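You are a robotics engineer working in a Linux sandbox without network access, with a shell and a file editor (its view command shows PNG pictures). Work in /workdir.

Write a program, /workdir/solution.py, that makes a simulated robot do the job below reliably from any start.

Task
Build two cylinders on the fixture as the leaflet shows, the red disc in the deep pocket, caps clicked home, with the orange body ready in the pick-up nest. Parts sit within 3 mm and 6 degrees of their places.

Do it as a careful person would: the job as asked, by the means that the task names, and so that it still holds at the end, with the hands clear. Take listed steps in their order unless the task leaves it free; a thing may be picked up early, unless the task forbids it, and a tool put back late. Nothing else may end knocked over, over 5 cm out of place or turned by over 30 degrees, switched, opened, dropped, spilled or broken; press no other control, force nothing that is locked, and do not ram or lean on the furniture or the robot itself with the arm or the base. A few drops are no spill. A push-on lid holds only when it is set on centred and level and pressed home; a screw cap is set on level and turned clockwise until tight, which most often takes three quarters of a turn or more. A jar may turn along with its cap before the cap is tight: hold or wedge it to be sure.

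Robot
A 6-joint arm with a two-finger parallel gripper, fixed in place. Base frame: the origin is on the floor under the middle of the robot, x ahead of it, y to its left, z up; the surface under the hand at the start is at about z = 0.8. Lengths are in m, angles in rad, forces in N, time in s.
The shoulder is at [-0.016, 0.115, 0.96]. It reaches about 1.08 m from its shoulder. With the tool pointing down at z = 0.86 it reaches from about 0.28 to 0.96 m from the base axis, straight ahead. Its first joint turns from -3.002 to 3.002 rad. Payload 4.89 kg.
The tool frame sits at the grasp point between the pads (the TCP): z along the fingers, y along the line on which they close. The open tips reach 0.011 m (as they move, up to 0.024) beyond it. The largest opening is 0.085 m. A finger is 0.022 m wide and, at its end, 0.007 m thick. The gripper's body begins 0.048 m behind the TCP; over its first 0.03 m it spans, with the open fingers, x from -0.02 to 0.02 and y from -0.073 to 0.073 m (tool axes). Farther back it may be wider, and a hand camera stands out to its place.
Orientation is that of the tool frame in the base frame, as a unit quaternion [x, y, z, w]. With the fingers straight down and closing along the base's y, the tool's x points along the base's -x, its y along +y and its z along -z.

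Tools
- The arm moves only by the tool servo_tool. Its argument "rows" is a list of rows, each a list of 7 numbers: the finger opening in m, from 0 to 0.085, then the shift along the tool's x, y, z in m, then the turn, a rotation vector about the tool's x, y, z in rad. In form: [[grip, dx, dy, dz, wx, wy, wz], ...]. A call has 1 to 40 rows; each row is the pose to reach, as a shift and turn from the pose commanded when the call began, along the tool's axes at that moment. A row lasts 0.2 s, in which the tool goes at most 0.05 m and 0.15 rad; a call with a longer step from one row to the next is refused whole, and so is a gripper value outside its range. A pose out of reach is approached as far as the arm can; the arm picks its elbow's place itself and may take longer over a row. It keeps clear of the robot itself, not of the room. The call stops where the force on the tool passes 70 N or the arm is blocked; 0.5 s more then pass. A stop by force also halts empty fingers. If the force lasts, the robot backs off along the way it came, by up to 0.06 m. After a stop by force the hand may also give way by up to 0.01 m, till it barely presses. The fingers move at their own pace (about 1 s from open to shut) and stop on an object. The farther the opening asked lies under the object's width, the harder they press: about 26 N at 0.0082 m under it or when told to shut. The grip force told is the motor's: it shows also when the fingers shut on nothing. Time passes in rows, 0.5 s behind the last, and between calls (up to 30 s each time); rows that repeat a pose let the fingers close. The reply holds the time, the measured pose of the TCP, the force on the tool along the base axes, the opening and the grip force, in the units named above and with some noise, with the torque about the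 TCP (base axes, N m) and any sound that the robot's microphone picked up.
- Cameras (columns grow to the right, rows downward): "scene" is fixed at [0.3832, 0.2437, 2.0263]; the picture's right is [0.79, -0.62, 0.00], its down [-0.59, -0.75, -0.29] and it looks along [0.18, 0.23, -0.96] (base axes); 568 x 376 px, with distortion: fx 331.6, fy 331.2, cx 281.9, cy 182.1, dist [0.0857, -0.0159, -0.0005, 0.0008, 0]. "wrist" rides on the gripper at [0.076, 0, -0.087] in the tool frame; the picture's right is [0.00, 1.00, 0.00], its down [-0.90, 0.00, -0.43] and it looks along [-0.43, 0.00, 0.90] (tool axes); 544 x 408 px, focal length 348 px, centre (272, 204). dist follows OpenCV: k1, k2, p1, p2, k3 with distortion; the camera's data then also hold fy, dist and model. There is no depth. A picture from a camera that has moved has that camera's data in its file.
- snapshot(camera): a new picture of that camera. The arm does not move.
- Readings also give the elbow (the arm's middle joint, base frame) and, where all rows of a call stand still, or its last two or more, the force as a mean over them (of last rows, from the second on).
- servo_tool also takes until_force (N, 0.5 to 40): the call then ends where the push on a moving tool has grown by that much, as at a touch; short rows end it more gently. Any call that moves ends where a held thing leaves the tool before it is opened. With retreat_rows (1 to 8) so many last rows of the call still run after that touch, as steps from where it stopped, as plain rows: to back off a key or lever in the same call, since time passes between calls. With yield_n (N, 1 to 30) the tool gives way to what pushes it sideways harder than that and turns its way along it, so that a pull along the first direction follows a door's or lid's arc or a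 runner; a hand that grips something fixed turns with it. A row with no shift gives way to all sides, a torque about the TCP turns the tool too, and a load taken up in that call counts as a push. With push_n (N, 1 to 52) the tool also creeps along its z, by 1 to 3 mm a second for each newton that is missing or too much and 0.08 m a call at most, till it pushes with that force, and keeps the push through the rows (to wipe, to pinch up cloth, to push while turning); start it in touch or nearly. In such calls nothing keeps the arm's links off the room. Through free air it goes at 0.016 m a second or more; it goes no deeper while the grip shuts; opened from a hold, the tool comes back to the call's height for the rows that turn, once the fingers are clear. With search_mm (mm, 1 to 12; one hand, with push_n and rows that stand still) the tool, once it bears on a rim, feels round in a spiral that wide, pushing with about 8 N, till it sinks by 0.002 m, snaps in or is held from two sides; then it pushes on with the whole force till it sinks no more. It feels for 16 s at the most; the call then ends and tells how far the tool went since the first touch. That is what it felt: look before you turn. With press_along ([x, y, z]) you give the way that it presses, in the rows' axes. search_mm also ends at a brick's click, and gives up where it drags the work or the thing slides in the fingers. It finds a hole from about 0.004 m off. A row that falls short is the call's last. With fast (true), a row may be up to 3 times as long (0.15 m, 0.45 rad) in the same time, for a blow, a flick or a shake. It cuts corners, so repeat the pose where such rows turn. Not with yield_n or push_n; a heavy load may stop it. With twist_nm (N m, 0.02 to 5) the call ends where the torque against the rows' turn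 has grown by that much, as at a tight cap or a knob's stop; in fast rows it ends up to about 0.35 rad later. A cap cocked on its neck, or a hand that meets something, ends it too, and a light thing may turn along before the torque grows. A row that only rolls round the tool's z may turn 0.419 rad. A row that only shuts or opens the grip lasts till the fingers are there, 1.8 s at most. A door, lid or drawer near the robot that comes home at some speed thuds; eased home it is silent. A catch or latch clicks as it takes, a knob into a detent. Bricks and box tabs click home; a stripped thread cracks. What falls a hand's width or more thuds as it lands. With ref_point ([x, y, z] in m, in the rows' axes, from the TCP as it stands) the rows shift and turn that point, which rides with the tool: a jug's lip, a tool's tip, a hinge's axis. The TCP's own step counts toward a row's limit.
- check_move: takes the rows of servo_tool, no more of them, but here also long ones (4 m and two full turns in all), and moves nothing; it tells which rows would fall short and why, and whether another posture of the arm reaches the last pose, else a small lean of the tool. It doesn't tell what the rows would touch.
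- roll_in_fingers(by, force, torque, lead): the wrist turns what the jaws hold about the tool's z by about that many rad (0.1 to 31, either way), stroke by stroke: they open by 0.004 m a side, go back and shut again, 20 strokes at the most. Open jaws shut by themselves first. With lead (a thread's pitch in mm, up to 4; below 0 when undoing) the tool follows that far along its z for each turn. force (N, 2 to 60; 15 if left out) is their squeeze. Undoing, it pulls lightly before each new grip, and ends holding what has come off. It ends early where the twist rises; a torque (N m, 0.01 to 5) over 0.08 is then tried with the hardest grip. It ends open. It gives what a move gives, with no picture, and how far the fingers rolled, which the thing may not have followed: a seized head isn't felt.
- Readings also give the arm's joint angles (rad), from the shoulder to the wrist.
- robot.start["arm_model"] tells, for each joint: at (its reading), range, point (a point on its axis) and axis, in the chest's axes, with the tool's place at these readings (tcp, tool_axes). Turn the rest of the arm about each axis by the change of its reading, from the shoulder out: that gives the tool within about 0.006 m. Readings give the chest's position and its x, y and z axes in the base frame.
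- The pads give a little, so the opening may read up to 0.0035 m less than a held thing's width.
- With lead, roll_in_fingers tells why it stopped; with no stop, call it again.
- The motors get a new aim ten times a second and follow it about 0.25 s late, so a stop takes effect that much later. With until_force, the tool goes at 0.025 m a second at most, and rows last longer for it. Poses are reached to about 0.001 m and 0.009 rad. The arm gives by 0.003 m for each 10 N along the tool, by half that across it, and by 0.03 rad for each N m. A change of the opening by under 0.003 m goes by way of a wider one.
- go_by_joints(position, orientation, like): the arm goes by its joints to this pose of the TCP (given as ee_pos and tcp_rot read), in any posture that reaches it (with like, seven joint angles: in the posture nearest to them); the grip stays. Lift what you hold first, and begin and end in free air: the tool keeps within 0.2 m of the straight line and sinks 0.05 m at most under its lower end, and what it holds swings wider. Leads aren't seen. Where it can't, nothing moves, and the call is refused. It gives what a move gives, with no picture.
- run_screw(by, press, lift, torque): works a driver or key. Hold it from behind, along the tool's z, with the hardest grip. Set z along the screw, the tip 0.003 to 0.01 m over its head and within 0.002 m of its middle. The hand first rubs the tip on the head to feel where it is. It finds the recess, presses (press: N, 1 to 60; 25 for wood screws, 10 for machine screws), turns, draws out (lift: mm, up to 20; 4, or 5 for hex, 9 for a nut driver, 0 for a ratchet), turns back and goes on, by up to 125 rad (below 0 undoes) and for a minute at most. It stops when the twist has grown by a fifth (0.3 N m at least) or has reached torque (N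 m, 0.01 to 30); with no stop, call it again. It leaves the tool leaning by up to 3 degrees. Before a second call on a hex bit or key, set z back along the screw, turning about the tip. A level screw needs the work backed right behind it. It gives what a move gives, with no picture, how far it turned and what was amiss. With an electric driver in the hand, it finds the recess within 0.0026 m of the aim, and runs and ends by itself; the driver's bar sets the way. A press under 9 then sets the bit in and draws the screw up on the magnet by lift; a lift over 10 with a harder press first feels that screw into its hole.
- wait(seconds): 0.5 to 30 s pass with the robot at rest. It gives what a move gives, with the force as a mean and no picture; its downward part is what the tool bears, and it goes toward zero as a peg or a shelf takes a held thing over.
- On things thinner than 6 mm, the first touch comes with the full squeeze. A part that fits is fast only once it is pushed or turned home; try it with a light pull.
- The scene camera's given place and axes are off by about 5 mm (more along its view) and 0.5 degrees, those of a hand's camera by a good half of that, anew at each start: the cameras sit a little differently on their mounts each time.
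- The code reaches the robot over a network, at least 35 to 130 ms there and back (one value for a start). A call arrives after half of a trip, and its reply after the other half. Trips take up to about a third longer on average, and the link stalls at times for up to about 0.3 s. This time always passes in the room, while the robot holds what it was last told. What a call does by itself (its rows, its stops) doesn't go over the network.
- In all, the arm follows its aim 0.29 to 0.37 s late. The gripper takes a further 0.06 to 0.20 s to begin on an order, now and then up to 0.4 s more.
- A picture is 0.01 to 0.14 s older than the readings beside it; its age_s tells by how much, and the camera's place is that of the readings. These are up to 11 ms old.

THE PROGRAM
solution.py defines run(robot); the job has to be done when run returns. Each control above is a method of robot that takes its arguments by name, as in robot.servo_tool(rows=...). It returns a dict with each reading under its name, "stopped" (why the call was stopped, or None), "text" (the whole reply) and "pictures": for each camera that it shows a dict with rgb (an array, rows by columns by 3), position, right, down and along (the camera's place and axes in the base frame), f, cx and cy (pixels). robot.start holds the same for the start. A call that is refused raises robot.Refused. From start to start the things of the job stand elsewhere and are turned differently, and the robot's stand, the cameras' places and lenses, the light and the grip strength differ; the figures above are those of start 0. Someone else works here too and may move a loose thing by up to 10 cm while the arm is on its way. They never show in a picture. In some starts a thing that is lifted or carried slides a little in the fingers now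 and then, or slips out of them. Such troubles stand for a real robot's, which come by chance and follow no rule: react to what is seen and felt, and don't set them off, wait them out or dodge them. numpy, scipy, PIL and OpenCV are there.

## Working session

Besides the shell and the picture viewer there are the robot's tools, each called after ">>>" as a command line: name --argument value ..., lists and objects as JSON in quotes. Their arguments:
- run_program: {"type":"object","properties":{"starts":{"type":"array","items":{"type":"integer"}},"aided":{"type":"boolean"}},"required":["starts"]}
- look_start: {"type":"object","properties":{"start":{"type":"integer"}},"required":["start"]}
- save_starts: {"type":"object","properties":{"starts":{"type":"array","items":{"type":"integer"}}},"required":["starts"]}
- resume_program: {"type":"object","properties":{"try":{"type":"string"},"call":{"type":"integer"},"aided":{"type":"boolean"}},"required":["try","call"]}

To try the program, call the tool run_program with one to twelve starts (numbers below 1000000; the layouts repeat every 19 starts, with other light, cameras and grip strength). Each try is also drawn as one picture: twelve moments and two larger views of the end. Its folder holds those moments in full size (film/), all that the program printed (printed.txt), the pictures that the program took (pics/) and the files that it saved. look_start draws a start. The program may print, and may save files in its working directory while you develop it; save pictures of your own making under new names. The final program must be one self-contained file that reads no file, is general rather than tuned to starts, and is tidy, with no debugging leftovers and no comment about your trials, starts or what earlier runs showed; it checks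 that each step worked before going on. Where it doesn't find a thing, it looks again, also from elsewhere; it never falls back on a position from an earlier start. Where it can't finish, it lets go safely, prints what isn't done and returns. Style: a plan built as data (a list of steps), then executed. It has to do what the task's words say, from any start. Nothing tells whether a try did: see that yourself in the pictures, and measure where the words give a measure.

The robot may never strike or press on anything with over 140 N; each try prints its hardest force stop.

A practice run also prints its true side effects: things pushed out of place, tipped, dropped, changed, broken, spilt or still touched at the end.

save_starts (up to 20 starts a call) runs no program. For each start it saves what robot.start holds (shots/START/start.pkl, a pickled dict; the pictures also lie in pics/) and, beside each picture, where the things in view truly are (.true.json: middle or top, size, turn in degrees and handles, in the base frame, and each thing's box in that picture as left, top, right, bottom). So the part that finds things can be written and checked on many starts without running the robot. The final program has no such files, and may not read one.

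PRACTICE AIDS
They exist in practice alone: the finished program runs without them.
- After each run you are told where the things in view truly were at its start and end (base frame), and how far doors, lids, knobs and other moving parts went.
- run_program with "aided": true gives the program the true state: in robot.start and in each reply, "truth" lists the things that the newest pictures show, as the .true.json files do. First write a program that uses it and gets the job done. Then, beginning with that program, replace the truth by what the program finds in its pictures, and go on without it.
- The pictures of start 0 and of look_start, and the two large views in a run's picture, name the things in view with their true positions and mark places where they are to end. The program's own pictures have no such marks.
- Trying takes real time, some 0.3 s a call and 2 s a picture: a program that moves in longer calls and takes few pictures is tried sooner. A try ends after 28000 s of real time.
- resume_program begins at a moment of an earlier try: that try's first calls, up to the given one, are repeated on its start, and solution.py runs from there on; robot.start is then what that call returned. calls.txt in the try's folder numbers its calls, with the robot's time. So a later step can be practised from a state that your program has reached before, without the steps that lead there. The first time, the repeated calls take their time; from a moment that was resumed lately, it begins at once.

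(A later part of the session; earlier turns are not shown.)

```bash
cd /workdir; cat src/a_data.py src/b_see.py
```

```text
"""Builds two practice cylinders on the fixture and puts the orange body in the pick-up nest.

Lengths are in mm and angles in degrees. Unless said otherwise, places are given in the station's
frame: x along the parts rail from the green body to the orange one, y from the rail toward the
fixture, z up from the table. That frame is found anew from the pictures at every start.
"""

from dataclasses import dataclass, field, replace
from functools import cached_property
from itertools import combinations, product

import cv2
import numpy as np
from scipy.optimize import least_squares
from scipy.spatial.transform import Rotation

AXES = np.eye(3)
LEVEL, UP = AXES[:2], AXES[2]


# ---------------------------------------------------------------- the parts and the station

@dataclass(frozen=True)
class Kind:
    """A sort of part: its shape from the foot up, its colour and where it is held."""

    name: str
    stack: tuple        # its cylinders, as radius, bottom and top; the last one is gripped
    pinch: float        # height of the fingertips above its foot
    tint: tuple         # weights of red, green and blue that make it stand out
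    hue: tuple = ()     # middle, half width and least saturation; empty for white
    rings: tuple = ()   # further circles on its top or underside, as radius and height
    gleam: tuple = ()   # in a bore: the height of its top, a bright radius there and the dark ones beside it
    blur: float = 2.2   # how many pixels the border of its colour may be off its outline

    @property
    def height(self):
        return self.stack[-1][2]

    @property
    def width(self):
        return 2 * self.stack[-1][0]

    @property
    def radius(self):
        return max(cylinder[0] for cylinder in self.stack)

    def resembles(self, other):
        """Whether the two kinds are near in colour."""
        return bool(self.hue and other.hue) and abs(self.hue[0] - other.hue[0]) < 30


RED = Kind("red disc", ((20, 0, 25),), 18, (1, -1, 0), (-1, 11, 0.27), rings=((16, 25), (10.5, 21)))
GREEN = Kind("green body", ((20, 0, 25),), 12, (-1, 1, 0), (133, 24, 0.2), rings=((16, 25), (8.5, 21)))
ORANGE = Kind("orange body", ((20, 0, 25),), 13, (1, 0, -1), (24, 11, 0.3), rings=((16, 25), (10.5, 21)))
WHITE = Kind("wide white piston", ((10, 0, 3), (4, 3, 19)), 11, (0.3, 0.4, 0.3), gleam=(21, 2.8, 5.3), blur=3.2)
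BRASS = Kind("narrow brass piston", ((8, 0, 3), (4, 3, 19)), 11, (1, 0, -1), (42, 12, 0.2), gleam=(21, 2.8, 5.3))
SPRING = Kind("copper spring", ((7.7, 0, 20.5),), 9.5, (1, 0, -1), (22, 13, 0.08), gleam=(26, 7, 5, 9), blur=3.2)
CAP = Kind("yellow cap", ((15.7, 0, 4), (20, 4, 9)), 4.5, (0, 1, -1), (49, 11, 0.27), rings=((4.1, 9), (4.1, 0), (14.2, 0)))
RECESS = 4


@dataclass(frozen=True)
class Site:
    """A place for a body: the middle of its floor, the height of its rim and the hand's yaw there."""

    name: str
    floor: tuple
    rim: float
    yaw: float = 0


DEEP = Site("deep pocket", (-98.2, 191.8, 14), 30)
SHALLOW = Site("shallow pocket", (-50.5, 191.7, 27), 30)
NEST = Site("pick-up nest", (-222.5, 209.6, 29.4), 38.3, -45)


@dataclass(frozen=True)
class Step:
    action: str
    kind: Kind
    home: tuple     # where the station's layout has the part, which is where the looking begins
    site: Site

    def __str__(self):
        return f"{self.kind.name} to the {self.site.name}"


PLAN = [
    Step("seat", RED, SHALLOW.floor, DEEP),
    Step("insert", WHITE, (-93, 0, 7), DEEP),
    Step("insert", SPRING, (-143, 0, 7), DEEP),
    Step("close", CAP, (-35, 0, 7), DEEP),
    Step("seat", GREEN, (-201, 0, 7), SHALLOW),
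    Step("insert", BRASS, (93, 0, 7), SHALLOW),
    Step("insert", SPRING, (143, 0, 7), SHALLOW),
    Step("close", CAP, (35, 0, 7), SHALLOW),
    Step("seat", ORANGE, (201, 0, 7), NEST),
]
LANDMARKS = [step for step in PLAN if step.action != "insert"]

# Edges seen from above: lines, circles (x, y, radius) and their height.
FIXTURE_OUTLINE = ([[(-129, 166.3), (-8.2, 166.3), (-8.2, 217.6), (-129, 217.6), (-129, 166.3)]], [(-98.2, 191.9, 23.3)], 30)
NEST_OUTLINE = ([[(-237, 186.7), (-215, 170.4), (-183.4, 213.3), (-205, 229.3)],
                 [(-243, 197), (-231, 188.1), (-209, 187.4), (-198.4, 202.6), (-204.9, 223.4), (-217, 232.3)]], [], 38.3)

# What the hand has to keep clear of: x from, x to, y from, y to, top.
HARDWARE = {
    "parts rail": (-235, 235, -23, 23, 7),
    "left mounting rail, front": (-450, -14, 48, 54, 8),
    "left mounting rail, back": (-450, -14, 78, 84, 8),
    "left mounting rail, floor": (-450, -14, 54, 78, 1),
    "left mounting rail, screw": (-39, -30, 61, 70, 5.5),
    "right mounting rail": (62, 450, 48, 84, 8),
    "valve plate": (-193, -112, 31, 78, 16),
    "valves": (-180, -130, 34, 72, 30),
    "valve lead": (-135, -102, 72, 102, 20),
    "left terminals": (-310, -215, 36, 110, 32),
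    "left plug and cable": (-400, -275, 45, 92, 82),
    "right terminals": (85, 182, 35, 110, 32),
    "right plug": (92, 115, 45, 92, 55),
    "cable gland": (5, 37, 58, 90, 8),
    "duct": (-450, 450, 109, 142.5, 35),
    "fixture": (-129, -8, 165.5, 218, 30),
    "pin": (-23, -11, 170, 181, 38),
    "nest": (-255, -183, 170, 245, 38),
    "slide": (-330, -255, 215, 320, 90),
    "upper slide": (-450, -330, 270, 450, 220),
    "sensor": (-110, -25, 250, 295, 62),
    "ejector": (45, 110, 158, 220, 50),
    "magazine": (100, 220, 158, 270, 130),
    "spring tube": (120, 156, 182, 218, 330),
    "left trays": (-700, -470, -60, 300, 50),
    "right trays": (440, 700, -60, 300, 50),
}
SOLIDS = ("parts rail", "duct", "fixture")
LEADS = {
    "cable": (13, 115, 66, 88, 82),
    "hoses": (-185, -130, 68, 160, 72),
    "hoses by the fixture": (-152, -132, 143, 225, 15),
}
GATE = (-65, -45)           # the stretch of x where the duct is crossed, between the hoses and the cable
BARE_TABLE = (-60, -115)    # where a part is stood up again
TRAVEL_HEIGHT = 125
TABLE_HEIGHT = 800          # roughly, in the robot's base frame

# Poses of the hand for pictures: place, yaw and pitch.
OVERVIEW = ((0, 20, 260), 90)
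SURVEY = [
    OVERVIEW, ((170, -40, 240), 90), ((60, 0, 190), 0), ((0, -20, 130), 0), ((-70, 0, 125), 0, 25), ((-170, -40, 240), 90),
    ((-60, 0, 190), 180), ((70, 0, 125), 180, 25), ((-45, -10, 125), 180), ((0, 50, 125), 90), ((-55, 120, 140), 90),
    ((-80, 90, 140), 180), ((-70, 185, 140), 90), ((-205, 185, 140), 90), ((-205, 185, 140), 0), ((-60, 175, 140), 0),
    ((-30, 90, 140), 0), ((-55, 70, 140), -70),
]

# ---------------------------------------------------------------- geometry

def turn(axis, degrees):
    """The rotation matrix for a turn about an axis."""
    return Rotation.from_rotvec(np.radians(degrees) * unit(axis)).as_matrix()


def unit(vectors):
    vectors = np.asarray(vectors, float)
    return vectors / np.maximum(np.linalg.norm(vectors, axis=-1, keepdims=True), 1e-9)


def across(axis):
    """Two unit vectors at right angles to the axis and to each other."""
    first = unit(np.cross(axis, UP if abs(axis[2]) < 0.9 else (1, 0, 0)))
    return first, np.cross(axis, first)


def apart(a, b):
    """The level distance between two places."""
    return float(np.hypot(a[0] - b[0], a[1] - b[1]))


def grid(reach, step, *directions):
    """All shifts up to the reach, in such steps, along the given directions."""
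    ticks = np.arange(-round(reach / step), round(reach / step) + 1) * step
    return np.array(list(product(ticks, repeat=len(directions)))) @ np.array(directions, float)


def fingertip(opening):
    """How far the fingertips reach beyond the TCP at this opening."""
    return np.sqrt(54.6 ** 2 - (opening / 2 - 7) ** 2) - 30.5


@dataclass(frozen=True)
class Pose:
    place: np.ndarray
    axes: np.ndarray

    def outward(self, points):
        """Points given in this pose's own axes, in the frame that the pose is given in."""
        return np.asarray(points, float) @ self.axes.T + self.place

    def inward(self, points):
        return (np.asarray(points, float) - self.place) @ self.axes

    def seen_from(self, frame):
        return Pose(frame.inward(self.place), frame.axes.T @ self.axes)

    def carrying(self, pose):
        return Pose(self.outward(pose.place), self.axes @ pose.axes)

    def shifted(self, shift):
        return Pose(self.place + shift, self.axes)


def hand(place, yaw, pitch=0):
    """A pose of the tool. At yaw 0 the fingers close along y; a pitch above 0 lifts the hand camera."""
    return Pose(np.array(place, float), turn(UP, yaw) @ np.diag([-1, 1, -1]) @ turn((0, 1, 0), pitch))


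def hand_angles(pose):
    """The yaw, within the wrist's range, and the pitch of a pose of the tool."""
    yaw = np.degrees(np.arctan2(-pose.axes[0, 1], pose.axes[1, 1]))
    return (yaw + 120) % 360 - 120, np.degrees(np.arctan2(pose.axes[2, 0], -pose.axes[2, 2]))


@dataclass(frozen=True)
class Part:
    """A part as it was seen: the middle of its foot, its axis and how well it fitted (0 to 1)."""

    kind: Kind
    foot: np.ndarray
    axis: np.ndarray = field(default_factory=UP.copy)
    fit: float = 0.0

    def at(self, height):
        return self.foot + height * self.axis

    @property
    def middle(self):
        return self.at(self.kind.height / 2)

    @property
    def tilt(self):
        return float(np.degrees(np.arccos(np.clip(self.axis[2], -1, 1))))

    @cached_property
    def rims(self):
        """Points on the rims of its cylinders."""
        return np.concatenate([circle(self.at(height), radius, self.axis, 3)[0]
                               for radius, *ends in self.kind.stack for height in ends])

    def turned(self, axis):
        """The part turned about its middle to this axis."""
        return Part(self.kind, self.middle - self.kind.height / 2 * unit(axis), unit(axis), self.fit)

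    def seen_from(self, frame):
        return Part(self.kind, frame.inward(self.foot), self.axis @ frame.axes, self.fit)

    def carried_by(self, frame):
        return Part(self.kind, frame.outward(self.foot), frame.axes @ self.axis, self.fit)


# ---------------------------------------------------------------- seeing

class View:
    """A picture, freed of distortion, colour cast and underexposure, with the pose of its camera."""

    def __init__(self, picture, frame, mount=np.zeros(6), tool=None, opening=None):
        left, _, right = np.linalg.svd(np.array([picture[k] for k in ("right", "down", "along")]).T)
        self.told = Pose(1000 * np.array(picture["position"]), left @ right)
        self.focal = np.array([picture["f"], picture.get("fy", picture["f"])])
        self.centre = np.array([picture["cx"], picture["cy"]])
        self.tool, self.opening, self.maps = tool, opening, {}
        self.set_camera(frame, mount)
        rgb = np.ascontiguousarray(picture["rgb"][..., :3])
        if np.any(picture.get("dist", 0)):
            lens = np.array([[self.focal[0], 0, self.centre[0]], [0, self.focal[1], self.centre[1]], [0, 0, 1]])
            rgb = cv2.undistort(rgb, lens, np.array(picture["dist"], float))
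        rgb = rgb.astype(np.float32)
        self.glare = np.clip((rgb.max(2) - 235) / 15, 0, 1)
        lit = rgb[(rgb.min(2) > 50) & (self.glare == 0)][::16]
        cast = np.median(lit / lit.mean(1, keepdims=True), 0) if len(lit) else np.ones(3)
        gain = np.clip(175 / (np.percentile(rgb[::4, ::4], 85) + 1), 1, 2.5)
        self.rgb = cv2.GaussianBlur((rgb * gain / cast).astype(np.float32), (0, 0), 0.6)

    def set_camera(self, frame, mount):
        """Places the camera in a frame, corrected by a shift and a turn along its own axes."""
        self.frame = frame
        self.camera = self.told.carrying(Pose(mount[:3], Rotation.from_rotvec(mount[3:]).as_matrix())).seen_from(frame)

    def pixels(self, points):
        local = self.camera.inward(points)
        return local[..., :2] / np.maximum(local[..., 2:], 1) * self.focal + self.centre

    def ray(self, pixel):
        return unit(self.camera.axes @ np.append((pixel - self.centre) / self.focal, 1))

    def on_level(self, pixel, z):
        ray = self.ray(pixel)
        return self.camera.place + ray * (z - self.camera.place[2]) / min(ray[2], -1e-3)

    @cached_property
    def free(self):
        """1 where the picture isn't covered by the fingers."""
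        free = np.ones(self.rgb.shape[:2], np.uint8)
        if self.tool is not None:
            half, tip = self.opening / 2, fingertip(self.opening)
            finger = [(12, half - 0.5, tip + 1), (12, half + 9.5, tip + 1), (12, half - 0.5, tip - 38),
                      (15, half + 24, tip - 38), (21, half + 2, tip - 62), (21, half + 70, tip - 62)]
            for side in (1, -1):
                corners = [(front * x, side * y, z) for x, y, z in finger for front in (1, -1)]
                hull = cv2.convexHull(self.pixels(self.frame.inward(self.tool.outward(corners))).astype(np.int32))
                cv2.fillConvexPoly(free, hull, 0)
        return cv2.erode(free, np.ones((5, 5)), borderValue=0).astype(np.float32)

    def shows(self, part, share=0.8):
        """Whether at least that share of a part's outline is in the picture and clear of the fingers."""
        if self.camera.inward(part.middle)[2] < 40:
            return False
        points = part_edges(self, part).points
        return sample(self.free, self.pixels(points[None])).mean() >= share

    def tinted(self, tint):
        if tint not in self.maps:
            self.maps[tint] = self.rgb @ np.array(tint, np.float32)
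        return self.maps[tint]

    def coloured(self, kind):
        """How well each pixel has the colour of this kind of part, from 0 to 1."""
        if kind.hue not in self.maps:
            hue, saturation, value = cv2.split(cv2.cvtColor(self.rgb, cv2.COLOR_RGB2HSV))
            if kind.hue:
                middle, spread, least = kind.hue
                off = np.abs((hue - middle - 5 * self.glare + 180) % 360 - 180) - 8 * self.glare
                tests = (spread - off) / 4 + 0.5, (saturation - least * (1 - self.glare / 2)) / 0.15, (saturation * value - 8) / 10
            else:
                warmth = cv2.GaussianBlur((self.rgb[..., 0] - self.rgb[..., 2]) / (value + 10), (0, 0), 0.8)
                tests = np.maximum(warmth / 0.055, self.glare), (0.2 - saturation) / 0.06, (value - 30) / 20
            self.maps[kind.hue] = np.clip(tests, 0, 1).prod(0)
        return self.maps[kind.hue]

    def covers(self, kind):
        """Maps of what such a part covers. A spring has gaps, and where its wire loses its colour it is a dark line."""
        if kind is not SPRING:
            return [self.coloured(kind)]
        if kind not in self.maps:
            copper, grey = self.coloured(kind), self.rgb[..., 1:].mean(2)
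            behind = closed(grey, 7)
            lines = np.clip(8 * (behind - grey) / (behind + 10) - 0.5, 0, 1)
            near = np.clip(cv2.GaussianBlur(copper, (0, 0), 3.5) * 40 - 0.3, 0, 1)
            self.maps[kind] = [closed(copper, 17), closed(np.maximum(copper, lines * near), 17)]
        return self.maps[kind]

    def outside(self, parts, border):
        """1 where the picture is clear of these parts by a border of about half so many pixels."""
        mask = np.ones(self.rgb.shape[:2], np.uint8)
        for part in parts:
            if self.camera.inward(part.middle)[2] > 40:
                cv2.fillConvexPoly(mask, cv2.convexHull(self.pixels(part.rims).round().astype(np.int32)), 0)
        return cv2.erode(mask, np.ones((border, border))).astype(np.float32)

    def covered_apart_from(self, kind, parts):
        """What the kind covers, without those of the parts that could be taken for it."""
        return self.covers(kind)[0] * self.outside([part for part in parts if kind.resembles(part.kind)], 5)

    def blobs(self, kind, z):
        """Patches of the kind's colour, as places at the height z, with their diameters."""
        mask = cv2.morphologyEx((self.coloured(kind) > 0.5).astype(np.uint8), cv2.MORPH_CLOSE, np.ones((3, 3)))
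        _, _, stats, middles = cv2.connectedComponentsWithStats(mask)
        found = []
        for area, middle in zip(stats[1:, 4], middles[1:]):
            if area >= 6:
                place = self.on_level(middle, z)
                found.append((place, 2 * np.sqrt(area / np.pi) * self.camera.inward(place)[2] / self.focal[0]))
        return found

    def steps(self, image, points, normals, reach):
        """The image's fall across edges through these points, and where that could be seen."""
        pixels, shift = self.pixels(points), reach * normals
        return sample(image, pixels - shift) - sample(image, pixels + shift), sample(self.free, pixels) * ~self.screened(points)

    def screened(self, points):
        """Which of the points lie inside or behind the solid hardware."""
        eye, hidden = self.camera.place, False
        for left, right, front, back, top in (HARDWARE[name] for name in SOLIDS):
            share = (eye[2] - top) / np.maximum(eye[2] - points[..., 2], 1)
            x, y = (eye[axis] + share * (points[..., axis] - eye[axis]) for axis in (0, 1))
            hidden = hidden | ((points[..., 2] < top - 4) & (x > left) & (x < right) & (y > front) & (y < back))
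        return hidden

    def normals(self, points, tangents):
        along = unit(self.pixels(points + 0.1 * tangents) - self.pixels(points))
        return np.stack([along[:, 1], -along[:, 0]], 1)


def closed(image, size):
    """The image with its dark gaps up to this size filled in."""
    return cv2.morphologyEx(image, cv2.MORPH_CLOSE, cv2.getStructuringElement(cv2.MORPH_ELLIPSE, (size, size)))


def sample(image, pixels):
    if not pixels.size:
        return np.zeros(pixels.shape[:-1])
    return cv2.remap(image, pixels.astype(np.float32), None, cv2.INTER_LINEAR, borderMode=cv2.BORDER_REPLICATE)


def circle(middle, radius, axis=UP, spacing=1.5):
    """Points round a circle, with the outward direction at each."""
    angles = np.linspace(0, 2 * np.pi, max(20, int(2 * np.pi * radius / spacing)), endpoint=False)
    first, second = across(axis)
    outward = np.outer(np.cos(angles), first) + np.outer(np.sin(angles), second)
    return middle + radius * outward, outward


def meets_cylinder(eye, points, part, cylinder, beyond):
    """Whether the sight lines to the points pass through a cylinder of the part, before or beyond them."""
    radius, bottom, top = cylinder
    depths = np.arange(0.7, 45, 0.7) * (1 if beyond else -1)
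    local = points[:, None] + unit(points - eye)[:, None] * depths[:, None] - part.foot
    height = local @ part.axis
    inside = (height > bottom) & (height < top) & ((local ** 2).sum(2) - height ** 2 < radius ** 2)
    return inside.any(1)


@dataclass(frozen=True)
class Edges:
    """Points on the edges of a part, with their outward normals in a picture."""

    points: np.ndarray
    normals: np.ndarray
    outline: np.ndarray     # whether the background lies beyond a point
    piece: np.ndarray       # the cylinder that it belongs to

    def only(self, which):
        return Edges(self.points[..., which, :], self.normals[which], self.outline[which], self.piece[which])

    def shifted(self, shifts):
        return replace(self, points=self.points + shifts[:, None])


def part_edges(view, part, lowest=-np.inf):
    """The edges of a part that face a view, down to the lowest height."""
    eye, axis, stack = view.camera.place, part.axis, part.kind.stack
    rise = (eye - part.foot) @ axis
    aside = eye - part.at(rise)
    pieces = []
    for index, cylinder in enumerate(stack):
        radius, bottom, top = cylinder
        own = []
        for height, face_seen in ((top, rise > top), (bottom, rise < bottom)):
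            points, outward = circle(part.at(height), radius, axis)
            wall_seen = outward @ aside > radius
            seen = wall_seen | face_seen
            own.append((points[seen], np.cross(axis, outward[seen]), outward[seen], (wall_seen != face_seen)[seen]))
        distance = np.linalg.norm(aside)
        if distance > radius:
            spacing = 1.5 * np.linalg.norm(eye - part.foot) / distance
            heights = np.arange(bottom + spacing / 2, top, spacing)
            for side in (1, -1):
                outward = turn(axis, side * np.degrees(np.arccos(radius / distance))) @ unit(aside)
                ones = np.ones((len(heights), 1))
                own.append((part.foot + np.outer(heights, axis) + radius * outward, ones * axis, ones * outward, ones[:, 0] > 0))
        for ring, height in part.kind.rings:
            if bottom <= height <= top and (rise > top if height else rise < 0):
                points, outward = circle(part.at(height), ring, axis)
                own.append((points, np.cross(axis, outward), outward, np.zeros(len(points), bool)))
        points, tangents, outward, outline = (np.concatenate(column) for column in zip(*own))
        seen = points[:, 2] > lowest
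        for other in stack:
            if other is not cylinder:
                seen &= ~meets_cylinder(eye, points, part, other, False)
                outline &= ~meets_cylinder(eye, points, part, other, True)
        pieces.append((points[seen], tangents[seen], outward[seen], outline[seen], np.full(seen.sum(), index)))
    points, tangents, outward, outline, piece = (np.concatenate(column) for column in zip(*pieces))
    normals = view.normals(points, tangents)
    normals *= np.sign(((view.pixels(points + outward) - view.pixels(points)) * normals).sum(1, keepdims=True))
    return Edges(points, normals, outline, piece)


def seen_mean(values, seen):
    """The mean over the edge points in sight; it fades where under half of them, or only a few, are."""
    return (values * seen).sum(-1) / np.maximum(seen.sum(-1), max(0.5 * seen.shape[-1], 15))


def outline_score(view, kind, edges):
    """How well the outline parts the kind's colour from its surroundings, for each set of points."""
    outline = edges.only(edges.outline)
    score = np.max([seen_mean(*view.steps(cover, outline.points, outline.normals, kind.blur)) for cover in view.covers(kind)], 0)
    return score if kind.hue else (score + edge_score(view, kind, edges, 1.3)) / 2


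def line_score(view, tint, points, normals, reach, weights=1):
    """How much more the tint changes across the edges than along them, for each set of points."""
    fall, seen = view.steps(view.tinted(tint), points, normals, reach)
    along = view.steps(view.tinted(tint), points, normals[:, ::-1] * (1, -1), reach)[0]
    value = np.where(fall < 0, weights, 1) * (np.abs(fall) - np.abs(along))
    return seen_mean(value / (np.abs(value) + 8), seen)


def edge_score(view, kind, edges, reach=0.8):
    """How sharply the kind's tint changes across its edges, for each set of points.

    A white part has little colour to go by, so each of its cylinders has to show.
    """
    if not kind.hue:
        pieces = [edges.only(edges.piece == index) for index in range(len(kind.stack))]
        scores = [line_score(view, kind.tint, own.points, own.normals, reach, np.where(own.outline, 0.6, 1)) for own in pieces]
        return (np.mean(scores, 0) + np.min(scores, 0)) / 2
    fall, seen = view.steps(view.tinted(kind.tint), edges.points, edges.normals, reach)
    value = np.where(edges.outline, fall, 0.7 * np.abs(fall))
    return seen_mean(value / np.sqrt(np.abs(value) + 10), seen)


def best_shift(views, part, shifts, score, lowest=-np.inf):
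    total = sum(score(view, part.kind, part_edges(view, part, lowest).shifted(shifts)) for view in views)
    best = int(np.argmax(total))
    return replace(part, foot=part.foot + shifts[best], fit=float(total[best]) / len(views))


def scan(views, guess, reach, lowest=-np.inf):
    """The best fit for a part that stands like the guess, at its height and within the reach."""
    return best_shift(views, guess, grid(reach, 1, *LEVEL), outline_score, lowest)


def refine(views, part, directions=LEVEL, lowest=-np.inf, steps=(0.6, 0.3, 0.1)):
    """Shifts a part along the directions until its edges lie on those in the pictures."""
    for step in steps:
        part = best_shift(views, part, grid(3 * step, step, *directions), edge_score, lowest)
    return best_shift(views, part, np.zeros((1, 3)), outline_score, lowest)
```

```bash
cd /workdir; cat src/c_find.py src/d_arm.py src/e_grasp.py
```

```text
# ---------------------------------------------------------------- finding the station

def rigid_fit(nominal, seen, z):
    """The level frame at the height z that lays the nominal places best on the seen ones."""
    nominal, seen = (np.array(points)[:, :2] @ (1, 1j) for points in (nominal, seen))
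    spin = np.vdot(nominal - nominal.mean(), seen - seen.mean())
    origin = seen.mean() - spin / abs(spin) * nominal.mean()
    return Pose(np.array([origin.real, origin.imag, z]), turn(UP, np.degrees(np.angle(spin))))


def match_station(view, tolerance, least):
    """The station's frame, from the pattern of at least so many coloured parts in a view, or None."""
    pairs = [(index, place) for index, step in enumerate(LANDMARKS)
             for place, size in view.blobs(step.kind, step.home[2] + step.kind.height / 2) if 18 < size < 70]
    homes = np.array([step.home for step in LANDMARKS], float)
    best, best_merit = None, least - 1
    for (i, a), (j, b) in combinations(pairs, 2):
        if i == j or abs(apart(a, b) - apart(homes[i], homes[j])) > tolerance:
            continue
        expected = rigid_fit(homes[[i, j]], [a, b], 0).outward(homes)
        nearest = {index: place for index, place in sorted(pairs, key=lambda pair: -apart(pair[1], expected[pair[0]]))
                   if apart(place, expected[index]) < tolerance}
        merit = sum(1 - 0.3 * apart(place, expected[index]) / tolerance for index, place in nearest.items())
        if merit > best_merit:
            best, best_merit = rigid_fit(homes[list(nearest)], list(nearest.values()), 0), merit
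    return view.frame.carrying(best) if best else None


def calibrate(views, parts):
    """How the hand camera sits on its mount, from views of the same upright parts from many sides.

    Returns the mount, the parts at their measured places, and the typical miss in pixels.
    """
    frame, mount = views[0].frame, np.zeros(6)
    tops = np.array([part.at(part.kind.height) for part in parts])
    spread = np.array([4, 4, 4, 0.01, 0.01, 0.01])
    for reach in (15, 3, 0):
        sightings = []
        for view, (index, part) in product(views, enumerate(parts)):
            guess = Part(part.kind, tops[index] - part.kind.height * UP)
            if view.shows(guess):
                found = refine([view], scan([view], guess, reach) if reach else guess)
                if found.fit > 0.55:
                    sightings.append((view, index, view.pixels(found.at(part.kind.height))))

        def misses(values):
            for view in views:
                view.set_camera(frame, values[:6] * spread)
            places = values[6:].reshape(-1, 3)
            heights = places[:, 2] - [part.at(part.kind.height)[2] for part in parts]
            return np.concatenate([np.ravel([view.pixels(places[index]) - pixel for view, index, pixel in sightings]),
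                                   0.2 * values[:6], heights - heights.mean(), 0.01 * (places - tops).ravel()])

        solution = least_squares(misses, np.append(mount / spread, tops), loss="soft_l1", f_scale=0.4)
        miss = np.median(np.abs(misses(solution.x)[:2 * len(sightings)])) if len(sightings) > 12 else np.inf
        mount, tops = solution.x[:6] * spread, solution.x[6:].reshape(-1, 3)
    return mount, [Part(part.kind, top - part.kind.height * UP) for part, top in zip(parts, tops)], miss


def outline_of(lines, circles, z):
    """Points along level lines and circles, with their tangents."""
    points, tangents = [], []
    for line in lines:
        for a, b in zip(line, line[1:]):
            points.append(np.linspace((*a, z), (*b, z), int(apart(a, b) / 1.5) + 2)[1:-1])
            tangents.append(np.tile(unit((b[0] - a[0], b[1] - a[1], 0)), (len(points[-1]), 1)))
    for x, y, radius in circles:
        ring, outward = circle(np.array([x, y, z]), radius, spacing=1)
        points.append(ring)
        tangents.append(np.cross(UP, outward))
    return np.concatenate(points), np.concatenate(tangents)


def fit_outline(views, outline, reach):
    """The shift that lays an outline on the edges in the pictures, and how well it fits there."""
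    points, tangents = outline_of(*outline)
    shift = np.zeros(3)
    for shifts, width in ((grid(reach, 0.8, *LEVEL), 1.5), (grid(1.5, 0.5, *AXES), 1), (grid(0.4, 0.1, *AXES), 1)):
        total = 0
        for view in views:
            normals = view.normals(points, tangents)
            total = total + line_score(view, WHITE.tint, points + shift + shifts[:, None], normals, width)
        shift = shift + shifts[np.argmax(total)]
    return shift, float(total.max()) / len(views)


# ---------------------------------------------------------------- finding a part that isn't where it was

def newly_seen(view, earlier):
    """Where a picture differs from an earlier one that was taken from there, from 0 to 1."""
    size = view.rgb.shape[1::-1]
    corners = np.array(list(product((0.2, 0.8), repeat=2))) * size
    before = earlier.pixels([view.on_level(corner, 15) for corner in corners])
    warp = cv2.getPerspectiveTransform(before.astype(np.float32), corners.astype(np.float32))
    old = cv2.warpPerspective(earlier.rgb, warp, size, borderMode=cv2.BORDER_REPLICATE)
    old *= np.median((view.rgb + 1) / (old + 1), axis=(0, 1))
    near = np.ones((3, 3))
    change = np.maximum(view.rgb - cv2.dilate(old, near), cv2.erode(old, near) - view.rgb).max(2)
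    return np.clip((change - 5) / 10, 0, 1)


def likely_places(views, maps, kind, places):
    """Those of the places that the maps of the views agree on best, with the best one first."""
    total, count = 0, 0
    for view, weights in zip(views, maps):
        radius = kind.radius * view.focal[0] / view.camera.place[2]
        near, around = (cv2.GaussianBlur(weights * view.free, (0, 0), share * radius) for share in (0.5, 2))
        pixels = view.pixels(places)
        seen = sample(view.free, pixels) * ~view.screened(places)
        total = total + seen * np.sqrt(sample(near - around, pixels).clip(0))
        count = count + seen
    merit, places, found = (total / (count + 0.7)).ravel(), places.reshape(-1, 3), []
    while len(found) < 5 and merit.max() > 0.2:
        found.append(places[np.argmax(merit)])
        merit[np.linalg.norm(places - found[-1], axis=1) < 2.5 * kind.radius + 10] = 0
    return found


def block(low, high, step):
    """Places that fill a box, as rows of a table."""
    places = np.stack(np.meshgrid(*(np.arange(a, b + step, step) for a, b in zip(low, high))), -1)
    return places.reshape(len(places), -1, 3).astype(float)


def face_score(views, part):
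    """How clearly the edges inside the outline are seen, which tell a part's top from its underside."""
    total = 0
    for view in views:
        edges = part_edges(view, part)
        inner = edges.only(~edges.outline).shifted(grid(0.5, 0.5, *LEVEL))
        total += (line_score(view, part.kind.tint, inner.points, inner.normals, 1).max() - 0.2) * len(inner.normals)
    return total


def coil_score(views, part):
    """How well the lines within a part's outline run round its axis, as the coils of a spring do."""
    rings = [circle(part.at(height), part.kind.radius - 0.7, part.axis) for height in np.arange(2, part.kind.height, 2)]
    points, outward = (np.concatenate(column) for column in zip(*rings))
    tangents = np.cross(part.axis, outward)
    return np.mean([line_score(view, part.kind.tint, points[None], view.normals(points, tangents), 1) for view in views])


def fit_any_pose(views, kind, middle):
    """The best fit for a part that may stand, lie or lean in any way near this place."""
    def merit(part):
        sunk = max(-2 - part.rims[:, 2].min(), 0)
        return part.fit + (1.5 * coil_score(views, part) - 0.04 * sunk if kind is SPRING else 0)

    upright = Part(kind, middle - kind.height / 2 * UP)
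    one_way = kind.stack[0][0] > kind.stack[-1][0]
    axes = [turn(UP, heading) @ turn((0, 1, 0), tilt) @ UP
            for tilt, step in ((0, 360), (25, 45), (50, 30), (75, 20), (90, 15), (108, 15), (135, 30), (180, 360))
            for heading in range(0, 360, step) if one_way or tilt < 90 or (tilt == 90 and heading < 180)]
    shifts = grid(6, 1.5, *AXES) * (1, 1, 2)
    fits = sorted((best_shift(views, upright.turned(axis), shifts, outline_score) for axis in axes), key=merit)[-4:]
    best = max(fits + [polish(views, part, outline_score) for part in fits], key=merit)
    ways = [polish(views, best.turned(side * best.axis), edge_score) for side in ((1, -1) if kind.rings else (1,))]
    best = max(ways, key=lambda part: face_score(views, part))
    if not (one_way or kind.rings) and best.tilt > 90:
        best = best.turned(-best.axis)
    return best_shift(views, best, np.zeros((1, 3)), outline_score)


def polish(views, part, score, angles=(12, 6, 3, 1.5)):
    """Turns and shifts a part in ever smaller steps for as long as its fit improves."""
    for angle in angles:
        shifts = grid(angle / 4, angle / 8, *AXES)
        part = best_shift(views, part, shifts, score)
        for _ in range(4):
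            tries = [best_shift(views, part.turned(turn(pivot, side * angle) @ part.axis), shifts, score)
                     for pivot in across(part.axis) for side in (1, -1)]
            best = max(tries, key=lambda other: other.fit)
            if best.fit <= part.fit:
                break
            part = best
    return part


def gleam_in_bore(views, kind, body):
    """How clearly the top of a piston or spring shows in the bore of a body, from 0 to 1."""
    height, bright, *dark = kind.gleam
    _, outward = circle(np.zeros(3), 7)
    middles = body.at(height) + np.concatenate([grid(3, 0.5, *LEVEL) + rise * UP for rise in range(-2, 5)])
    total = 0
    for view in views:
        lustre = view.coloured(kind) * view.tinted(kind.tint).clip(0)
        light, *beside = (sample(lustre, view.pixels(middles[:, None] + radius * outward)) for radius in (bright, *dark))
        total = total + ((light - np.mean(beside, 0)) / (light + 15)).mean(1)
    return float(total.max()) / len(views)


# ---------------------------------------------------------------- the arm

class Trouble(Exception):
    """Something didn't go as planned."""


class Slip(Trouble):
    """The held part has left the fingers."""


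class Arm:
    """Moves the hand in the station's frame and keeps track of the pose that it was told."""

    def __init__(self, robot):
        self.robot, self.reading = robot, robot.start
        self.frame = Pose(TABLE_HEIGHT * UP, AXES)
        self.mount = np.zeros(6)
        self.told = self.tool
        self.opening = 85
        self.held = None        # the part in the fingers, in the tool's axes

    @property
    def tool(self):
        return Pose(1000 * np.array(self.reading["ee_pos"]), Rotation.from_quat(self.reading["tcp_rot"]).as_matrix())

    @property
    def pose(self):
        return self.tool.seen_from(self.frame)

    @property
    def aim(self):
        return self.told.seen_from(self.frame)

    @property
    def width(self):
        return 1000 * self.reading["width"]

    def look(self, camera="wrist"):
        picture = self.robot.snapshot(camera=camera)["pictures"][camera]
        if camera == "wrist":
            return View(picture, self.frame, self.mount, self.tool, self.width)
        return View(picture, self.frame)

    def send(self, poses, **options):
        """One call through the poses. Tells whether it ran to its end."""
        steps = [pose.seen_from(self.aim) for pose in poses]
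        rows = [[self.opening / 1000, *(step.place / 1000), *Rotation.from_matrix(step.axes).as_rotvec()] for step in steps]
        try:
            self.reading = self.robot.servo_tool(rows=np.array(rows).tolist(), **options)
        except self.robot.Refused as refusal:
            raise Trouble(f"a move was refused ({refusal})") from refusal
        stopped, end = self.reading["stopped"], self.frame.carrying(poses[-1])
        if not stopped:
            self.told = end
        elif "row's line" in stopped:
            way = unit(end.place - self.told.place)
            self.told = Pose(self.told.place + way * (way @ (self.tool.place - self.told.place)), end.axes)
        else:
            self.told = self.tool
        if self.held and (self.width < 3 or "left the tool" in (stopped or "")):
            name, self.held = self.held.kind.name, None
            raise Slip(f"the {name} slipped out of the fingers")
        return not stopped

    def follow(self, poses, pace=35, rest=3, **options):
        """Goes through the poses in straight lines, by at most the pace in each row."""
        corners = [np.append(pose.place, hand_angles(pose)) for pose in (self.aim, *poses)]
        path = []
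        for a, b in zip(corners, corners[1:]):
            count = int(max(np.linalg.norm(b[:3] - a[:3]) / pace, np.abs(b[3:] - a[3:]).sum() / 7)) + 1
            path += [hand(values[:3], *values[3:]) for values in np.linspace(a, b, count + 1)[1:]]
        stretches = [path[first:first + 22] for first in range(0, len(path), 22)]
        stretches[-1] += path[-1:] * rest
        return all(self.send(stretch, **options) for stretch in stretches)

    def go(self, *poses, pace=35):
        """Goes through free air and makes sure that the hand has arrived."""
        if not self.follow(poses, pace):
            raise Trouble("the arm was stopped on its way")
        for allowed in (1, 1, 1, 3):
            miss = self.pose.seen_from(poses[-1])
            if np.linalg.norm(miss.place) < 6 * allowed and Rotation.from_matrix(miss.axes).magnitude() < 0.025 * allowed:
                return
            self.told = self.tool
            self.follow(poses[-1:], 15)
        raise Trouble("a pose is out of reach")

    def shift(self, way, pace=10, **options):
        """Moves by so much from the pose told. Tells whether it got there without a stop."""
        return self.follow([self.aim.shifted(way)], pace, rest=2, **options)

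    def settle(self, point, target, tolerance):
        """Brings a point that rides with the tool onto the target, going by the measured pose."""
        for _ in range(5):
            miss = target - self.pose.outward(point)
            if np.hypot(miss[0], miss[1]) < tolerance and abs(miss[2]) < tolerance + 0.5:
                return
            self.shift(miss * np.clip(0.2 + 0.25 * np.linalg.norm(miss), 0.4, 0.9))
        if np.linalg.norm(target - self.pose.outward(point)) > 2.5:
            raise Trouble("the hand didn't settle")

    def lower(self, depth, force, pace=1):
        """Goes down by the depth at most. Tells whether it touched something with that force."""
        return not self.shift(-depth * UP, max(pace, depth / 20), until_force=force)

    def grip(self, opening):
        self.opening = min(opening, 85)
        self.send([self.aim] * 4)

    def release(self, spare=7):
        """Opens the fingers by so much beyond what they hold."""
        self.held, opening = None, self.width + spare + 1
        for _ in range(3):
            self.grip(opening)
            if self.width > self.opening - 3:
                return
        raise Trouble("the fingers didn't open")

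    def rise(self):
        """Goes straight up to where the empty hand is clear of everything."""
        if self.aim.place[2] < TRAVEL_HEIGHT - 10:
            self.follow([self.aim.shifted(20 * UP), self.aim.shifted(max(TRAVEL_HEIGHT - self.aim.place[2], 20) * UP)], 18, rest=1)

    def travel(self, pose, opening=85):
        """Takes the empty hand to a pose, by way of the travel height."""
        self.rise()
        self.opening = opening
        self.go(*([pose.shifted((TRAVEL_HEIGHT - pose.place[2]) * UP)] if pose.place[2] < TRAVEL_HEIGHT else []), pose)

    def look_from(self, pose):
        self.travel(pose)
        return self.look()


# ---------------------------------------------------------------- planning a grasp

YAW_RANGE = (-85, 195)
PITCH_RANGE = (-40, 70)


@dataclass(frozen=True)
class Grasp:
    pose: Pose
    opening: float
    width: float
    sure: bool      # whether it is known how the part will sit in the fingers
    cost: float


def hand_points(opening):
    """Points on the outside of the fingers, the gripper, the camera and the wrist, in the tool's axes."""
    half, tip = opening / 2, fingertip(opening)
    points = [(x, side * (half + share * thickness), tip - back)
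              for back, thickness in ((0, 7), (8, 8), (17, 13), (27, 18), (38, 22), (55, 32))
              for x, share, side in product(np.linspace(-11, 11, 7), (0, 0.5, 1), (1, -1))]
    points += product((-20, 0, 20), np.linspace(-1, 1, 15) * (60 + 0.15 * opening), (-48, -78))
    points += product((55, 75, 95), np.linspace(-40, 40, 6), (-77,))
    wrist = [circle(-back * UP, radius, UP, 20)[0] for back, radius in ((85, 38), (160, 45), (242, 65))]
    return np.concatenate([points, *wrist])


class Ground:
    """The height over the table of some boxes and parts."""

    def __init__(self, boxes, parts):
        self.boxes = np.array(list(boxes), float)
        self.discs = np.array([(*part.at((bottom + top) / 2)[:2], radius, part.at(top)[2] if part.tilt < 5 else part.rims[:, 2].max())
                               for part in parts for radius, bottom, top in part.kind.stack]).reshape(-1, 4)

    def clearance(self, points, margin):
        """How high the lowest of the points is over the ground, with everything made wider by the margin."""
        x, y = points[:, :1], points[:, 1:2]
        left, right, front, back, top = self.boxes.T
        boxes = top * ((x > left - margin) & (x < right + margin) & (y > front - margin) & (y < back + margin))
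        middle_x, middle_y, radius, top = self.discs.T
        discs = top * (np.hypot(x - middle_x, y - middle_y) < radius + margin)
        return float((points[:, 2] - np.concatenate([boxes, discs], 1).max(1)).min())


def boxes_around(place, leads=True):
    """The boxes of the hardware, but for those that this place lies in, since they are hollow there."""
    return [(left, right, front, back, top) for left, right, front, back, top in (HARDWARE | LEADS if leads else HARDWARE).values()
            if not (left < place[0] < right and front < place[1] < back and place[2] < top - 3)]


def upright_pitch(axis):
    """The pitch of the hand that brings an axis, given in the tool's axes, nearest to upright."""
    wanted = np.degrees(np.arctan2(axis[0], -axis[2]))
    return float(np.clip((wanted - np.mean(PITCH_RANGE) + 180) % 360 - 180 + np.mean(PITCH_RANGE), *PITCH_RANGE))


def grasp_options(part, ground, margin):
    """Ways to take hold of a part that keep the hand clear of the ground by the margin."""
    kind, standing = part.kind, part.tilt < 5
    core = np.array([part.at(height) for height in np.arange(0.25 + standing * kind.stack[-1][1], kind.height, 0.5)])
    heading = np.degrees(np.arctan2(part.axis[1], part.axis[0]))
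    yaws = [*np.arange(-75, 196, 15), *(() if standing else np.clip((heading + np.array([-60, 120])) % 360 - 120, *YAW_RANGE))]
    slides = np.linspace(-1, 1, 3) * 3 if standing and margin > 1 else np.arange(-12, 13, 1.5 if margin > 1 else 1)
    tip, floor = fingertip(kind.width), part.rims[:, 2].min()
    for yaw, pitch, spare in product(yaws, (0, -20, PITCH_RANGE[0]), (12, 6)):
        axes = hand((0, 0, 0), yaw, pitch).axes
        square = abs(part.axis @ axes[:, 1]) < 0.15
        if pitch and (standing or not square or part.middle[1] > -60):
            continue
        span = np.ptp(part.rims @ axes[:, 1])
        opening = min(min(span, kind.width + 4) + spare if standing else span + spare, 85)
        fingers = np.concatenate([hand_points(opening), hand_points(kind.width)])
        for along in slides:
            tips = part.at(kind.pinch) if standing else part.middle + 7 * axes[:, 2]
            pose = Pose(tips - axes @ (along, 0, tip), axes)
            points = pose.outward(fingers)
            lift = max(1.2 - ground.clearance(points, margin), 0 if standing else floor + 1 - points[:, 2].min(), 0)
            if standing and lift > (0 if margin > 1 else kind.height - kind.pinch - 3):
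                continue
            pose = pose.shifted(lift * UP)
            pinched, beside = (local[(np.abs(local[:, 0]) < 11 + slack) & (local[:, 2] < tip + slack)]
                               for local, slack in ((pose.inward(core), -1), (pose.inward(part.rims), 1.5)))
            length = len(pinched) / 2
            if length < 1.5:
                continue
            sure = square and np.abs(beside[:, 1]).max(initial=0) < kind.width / 2 + 1.5
            axis = part.axis @ axes
            left_over = Part(kind, UP, hand((0, 0, 0), 0, upright_pitch(axis)).axes @ axis).tilt if sure else part.tilt + 20
            cost = (0.1 * max(left_over - 22, 0) + 3 * (not square) + 0.02 * abs(pitch) + abs(along) * (0.3 if standing else 0.05)
                    + (spare < 10) + lift * standing - 0.3 * min(length, 10))
            yield Grasp(pose, opening, kind.width if sure else span, sure, cost)


def plan_grasp(part, others, yaw, failed):
    """The best grasp near this yaw, and unlike the ones that have failed. Tight ones are a last resort."""
    def cost(grasp):
        gaps = np.array([apart(other.pose.place, grasp.pose.place) for other in failed
                         if abs(grasp.pose.axes[:, 1] @ other.pose.axes[:, 1]) > 0.98])
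        return grasp.cost + 0.004 * abs(hand_angles(grasp.pose)[0] - yaw) + 2 * np.sum(gaps < 20) + 4 * np.sum(gaps < 1.8)

    options = []
    for margin, leads, penalty in ((2.5, True, 0), (1, False, 5), (0, False, 9), (-1, False, 16), (-3, False, 26)):
        if options and min(map(cost, options)) < penalty - 3:
            break
        ground = Ground(boxes_around(part.middle, leads), others)
        options += [replace(grasp, cost=grasp.cost + penalty) for grasp in grasp_options(part, ground, margin)]
    if not options:
        raise Trouble(f"the fingers can't get at the {part.kind.name}")
    return min(options, key=cost)
```

```bash
cd /workdir; cat hooks.py knock.py drops.py lab.py lab1.py; cat tr.sh; cat dv.py
```

```text
# ======== dev hooks
import pickle as _pk, time as _tm, traceback as _tb, sys as _sys
np.set_printoptions(suppress=True, precision=1, linewidth=200)
_L=[]; _T=open('trace.txt','w',buffering=1); _n=[0]; _truth=[None]
_KN={'red disc part':RED,'green practice body':GREEN,'orange practice body':ORANGE,'wide white piston':WHITE,'narrow brass piston':BRASS,'copper spring':SPRING,'yellow practice cap':CAP}
def _w(*a): print(_n[0],*a,file=_T)
_print=print; _lastp=[None]
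def print(*a,**k):
    if 'file' in k: return _print(*a,**k)
    _w('>>>',*a)
    if not str(a[0]).startswith(('Done','Trouble: DROP')) and 'stood up' not in str(a[0]) and a[0]!=_lastp[0]: _print(*a); _lastp[0]=a[0]
def _f(x):
    if isinstance(x,Part): return f"<{x.kind.name[:6]} {np.round(x.foot,2).tolist()} ax {np.round(x.axis,2).tolist() if x.tilt>.01 else ''} fit {x.fit:.2f}>"
    if isinstance(x,Grasp): return f"<grasp {x.pose.place} {np.round(hand_angles(x.pose))} op {x.opening:.0f} w {x.width:.0f} sure {x.sure} cost {x.cost:.1f}>"
    if isinstance(x,Pose): return f"<pose {x.place} {np.degrees(np.arctan2(x.axes[1,0],x.axes[0,0])):.2f}>"
    if isinstance(x,(tuple,list)): return '['+' '.join(map(_f,x))+']'
    if isinstance(x,float): return f'{x:.2f}'
    if isinstance(x,View): return 'V'
    return str(x)
def _wrap(o,name):
    g=getattr(o,name) if o else globals()[name]
    def h(*a,**k):
        t=_tm.process_time(); r=g(*a,**k); t=_tm.process_time()-t; _w('   ',name,'->',_f(r),f'({t:.0f}s)' if t>2 else ''); return r
    setattr(o,name,h) if o else globals().__setitem__(name,h)
for _k in ('calibrate','fit_outline','plan_grasp','gleam_in_bore','fit_any_pose','likely_places','match_station'): _wrap(None,_k)
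for _k in ('locate','examine','press_home'): _wrap(Job,_k)
_sh=Job.sight_held
def _sight(s):
    b=s.arm.held; _sh(s)
    if s.arm.held is not b: _w('    slid',_f(b),_f(s.arm.held))
Job.sight_held=_sight
_pf=Job.perform
def _perform(s,step):
    try: return _pf(s,step)
    except Exception: _w(_tb.format_exc()); raise
Job.perform=_perform
_pp=Job.prepare
def _prepare(s):
    try: return _pp(s)
    except Exception: _w(_tb.format_exc()); raise
Job.prepare=_prepare
def _callers(): return '/'.join([f.name for f in _tb.extract_stack() if f.name not in('h','run','_run','perform','attempt','<genexpr>','<listcomp>','follow','_send','_look','_callers','<module>','_refine','_perform','_prepare','_sight')][-3:])
_s0=Arm.send
def _send(s,poses,**k):
    _n[0]+=1
    try: return _s0(s,poses,**k)
    finally:
        r=s.reading; c=_callers()
        if 'look_from' not in c and 'rise' not in c or r['stopped']:
            _w(c,'t',r['time_s'],s.pose.place,np.round(hand_angles(s.pose),1),'foot %s'%s.pose.outward(s.held.foot) if s.held else '','F',np.array(r.get('mean force') or r['contact_force']),'w %.1f'%s.width,(r['stopped'] or '')[:30],[l for l in r['text'].split('\n') if 'heard' in l] or '')
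Arm.send=_send
def _look(s,camera='wrist'):
    _n[0]+=1; r=s.robot.snapshot(camera=camera); p=r['pictures'][camera]; c=_callers()
    v=View(p,s.frame,s.mount,s.tool,s.width) if camera=='wrist' else View(p,s.frame)
    q=dict(p); rgb=q.pop('rgb'); q['png']=cv2.imencode('.jpg',rgb,[cv2.IMWRITE_JPEG_QUALITY,97,cv2.IMWRITE_JPEG_SAMPLING_FACTOR,0x111111])[1]
    T=r.get('truth') or []; T=T['things'] if isinstance(T,dict) else T
    _L.append(dict(n=_n[0],tag=c,cam=camera,pic=q,tool=(s.tool.place,s.tool.axes),width=s.width,frame=(s.frame.place,s.frame.axes),mount=s.mount,truth=T))
    near=[(apart(s.frame.inward(1000*np.array(t['centre'])),s.pose.place),i,t) for i,t in enumerate(T) if t['name'] in _KN]
    _w('look',c,s.pose.place,*[f"| {t['name'][:8]} {s.frame.inward(1000*np.array(t['centre']))} t{t.get('tilt')}"+(f" inhand {s.tool.inward(1000*np.array(t['centre']))}" if s.held else '') for d,i,t in sorted(near) if d<(15 if s.held else 50)])
    return v
Arm.look=_look
_r0=refine
def _refine(*a,**k):
    r=_r0(*a,**k)
    if 'calibrate' not in _callers(): _w('    refine',_f(r))
    return r
refine=_refine
_run=run
def run(robot):
    try: _run(robot)
    except Exception: _print(_tb.format_exc()[-900:]); _w(_tb.format_exc())
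    finally: _pk.dump(_L,open('log.pkl','wb'))

# practice only: take the body out of its pocket behind the job's back
_pf3=Job.perform; _did=set(); _rng=np.random.default_rng(); _pick={DEEP:PLAN[int(_rng.integers(1,3))],SHALLOW:PLAN[int(_rng.integers(5,7))]}
def _perform3(s,step):
    if _pick.get(step.site) is step and step not in _did:
        _did.add(step); seat=[o for o in PLAN if o.site is step.site][0]; keep=dict(s.parts); b=s.bodies[step.site]
        s.parts={k:v for k,v in s.parts.items() if k.site is not step.site or k is seat or k not in s.strayed}
        s.pick(seat,b); goal=(-70,-70,0) if step.site is SHALLOW else (-55,0,0)
        s.carry(seat,(-60,-80),0); s.arm.lower(80,4,3); s.arm.release(); s.arm.rise(); s.parts=keep; print('moved body before',step)
    return _pf3(s,step)
Job.perform=_perform3

# ---- practice only: let go of the part on purpose somewhere on its way, to exercise the recovery
_rng=np.random.default_rng(); _dropped=set(); _armed=[None]
_DROP=lambda step: True
_c0=Job.carry
def _carry(s,step,goal,yaw):
    if step not in _dropped and _DROP(step) and step.kind is not RED: _dropped.add(step); _armed[0]=step
    return _c0(s,step,goal,yaw)
Job.carry=_carry
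_g0=Arm.go
def _go(s,*poses,pace=35):
    if not _armed[0] or not s.held: return _g0(s,*poses,pace=pace)
    step=_armed[0]; _armed[0]=None
    corners=[np.append(p.place,hand_angles(p)) for p in (s.aim,*poses)]; path=[]
    for a,b in zip(corners,corners[1:]):
        n=int(max(np.linalg.norm(b[:3]-a[:3])/pace,np.abs(b[3:]-a[3:]).sum()/7))+1
        path+=[hand(v[:3],*v[3:]) for v in np.linspace(a,b,n+1)[1:]]
    ok=[i for i,p in enumerate(path) if p.place[1]>10 or _rng.random()<.3]
    k=int(_rng.choice(ok[:-1])); path=(path+path[-1:]*4)[:k+4]
    rows=[[0 if i<k else min(s.width+14,85)/1000,*(q.place/1000),*Rotation.from_matrix(q.axes).as_rotvec()] for i,q in enumerate(p.seen_from(s.aim) for p in path)]
    _n[0]+=1; s.reading=s.robot.servo_tool(rows=np.array(rows).tolist()); s.told=s.frame.carrying(path[-1]) if not s.reading['stopped'] else s.tool; s.held=None
    _w('DROP at',path[k].place,s.reading['stopped'])
    raise Slip(f'DROP {step.kind.name} at {path[k].place}')
Arm.go=_go
_pf2=Job.perform; _skip=set()
def _perform2(s,step):
    if step.site in _skip: return True
    if not _pf2(s,step):
        print('FAILED',step)
        if s.arm.held: s.lay_down(step,True)
        if step.action=='seat': _skip.add(step.site)
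    return True
Job.perform=_perform2
ATTEMPTS=7

# ---- practice only: let go of one part on purpose again and again, to exercise the recovery
_rng=np.random.default_rng(); _count={}; _armed=[None]; _in=[False]
_b0=Job.bring
def _bring(s,step,goal,rim):
    if _count.get(step,0)<_N(step): _count[step]=_count.get(step,0)+1; _armed[0]=step
    try: return _b0(s,step,goal,rim)
    finally: _armed[0]=None
Job.bring=_bring
_g0=Arm.go
def _go(s,*poses,pace=35):
    if not _armed[0] or not s.held: return _g0(s,*poses,pace=pace)
    step=_armed[0]; _armed[0]=None
    corners=[np.append(p.place,hand_angles(p)) for p in (s.aim,*poses)]; path=[]
    for a,b in zip(corners,corners[1:]):
        n=int(max(np.linalg.norm(b[:3]-a[:3])/pace,np.abs(b[3:]-a[3:]).sum()/7))+1
        path+=[hand(v[:3],*v[3:]) for v in np.linspace(a,b,n+1)[1:]]
    last=_count[step]==_N(step)
    ok=[i for i,p in enumerate(path[:-1]) if _WHERE(p.place,last)]
    if not ok: return _g0(s,*poses,pace=pace)
    k=int(_rng.choice(ok)); path=(path+path[-1:]*4)[:k+4]
    rows=[[0 if i<k else min(s.width+14,85)/1000,*(q.place/1000),*Rotation.from_matrix(q.axes).as_rotvec()] for i,q in enumerate(p.seen_from(s.aim) for p in path)]
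    _n[0]+=1; s.reading=s.robot.servo_tool(rows=np.array(rows).tolist()); s.told=s.frame.carrying(path[-1]) if not s.reading['stopped'] else s.tool; s.held=None
    _w('DROP at',path[k].place,s.reading['stopped'])
    raise Slip(f'DROP {step.kind.name} at {path[k].place}')
Arm.go=_go
_at=Job.attempt; _since=[0,None]
def _attempt(s,step):
    key=(step,_count.get(step,0))
    _since[:]=[_since[0]+1 if _since[1]==key else 0,key]
    if _since[0]>=8: raise RuntimeError('gave up')
    return _at(s,step)
Job.attempt=_attempt
_pf2=Job.perform
def _perform2(s,step):
    if not _RUN(step): return True
    try: _pf2(s,step)
    except RuntimeError:
        print('FAILED',step)
        if s.arm.held: s.lay_down(step,True)
    return True
Job.perform=_perform2
ATTEMPTS=60
_RUN=lambda step: step.kind in (RED,GREEN,SPRING,BRASS)
_N=lambda step: 3 if step.kind in (SPRING,BRASS) else 0
_WHERE=lambda p,last: 140<p[1]<170 if last else (15<p[1]<130 or _rng.random()<.25)
#!/bin/bash
# tr.sh run from to [pattern to drop]
awk -v a=$2 -v b=$3 '$1>=a && $1<=b' runs/$1/trace.txt | grep -v "look_from\|take_survey\|${4:-settle}" | sed 's/_run_code\///; s/_run_module_as_main\///; s/  */ /g; s/stopped in row/STOP/' | cut -c1-170
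import glob,pickle,time,sys
exec(''.join(open(f).read() for f in sorted(glob.glob('/workdir/src/*.py'))))
from lg import sheet
np.set_printoptions(suppress=True,precision=2,linewidth=200)
KN={'red disc part':RED,'green practice body':GREEN,'orange practice body':ORANGE,'wide white piston':WHITE,'narrow brass piston':BRASS,'copper spring':SPRING,'yellow practice cap':CAP}
class Log:
    def __init__(s,d):
        s.L=pickle.load(open(f'/workdir/runs/{d}/log.pkl','rb')); s.by={l['n']:l for l in s.L}; s.frame=Pose(*s.L[-1]['frame']); s.mount=s.L[-1]['mount']; s.c={}
    def __getitem__(s,n):
        if n not in s.c:
            l=s.by[n]; p=dict(l['pic']); p['rgb']=cv2.imdecode(p['png'],1)
            v=View(p,s.frame,s.mount,Pose(*l['tool']),l['width']) if l['cam']=='wrist' else View(p,s.frame); v.raw=p['rgb']; v.n=n; v.tag=l['tag']
            v.truth=[(KN[t['name']],s.frame.inward(np.array(t['centre'])*1000),t) for t in l['truth'] if t['name'] in KN]; s.c[n]=v
        return s.c[n]
    def between(s,a,b): return [s[n] for n in s.by if a<=n<=b]
    def before(s,n,k): return [s[m] for m in s.by if m<=n][-k:] if False else [s[m] for m in [m for m in s.by if m<=n][-k:]]
def draw(v,parts,k=2,crop=None):
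    im=cv2.resize(v.raw,None,fx=k,fy=k,interpolation=cv2.INTER_CUBIC)
    for p in parts:
        E_=part_edges(v,p); P,o=E_.points,E_.outline
        for q,oo in zip(v.pixels(P),o): cv2.circle(im,tuple(((q+.5)*k*16-8).astype(int)),12,(0,255,255) if oo else (255,0,255),-1,cv2.LINE_AA,4)
    if crop is not None:
        c=(v.pixels(np.array(crop[0],float))*k).astype(int); h=crop[1]*k
        im=cv2.copyMakeBorder(im,h,h,h,h,cv2.BORDER_CONSTANT)[max(c[1],0):c[1]+2*h,max(c[0],0):c[0]+2*h]
    return im
```

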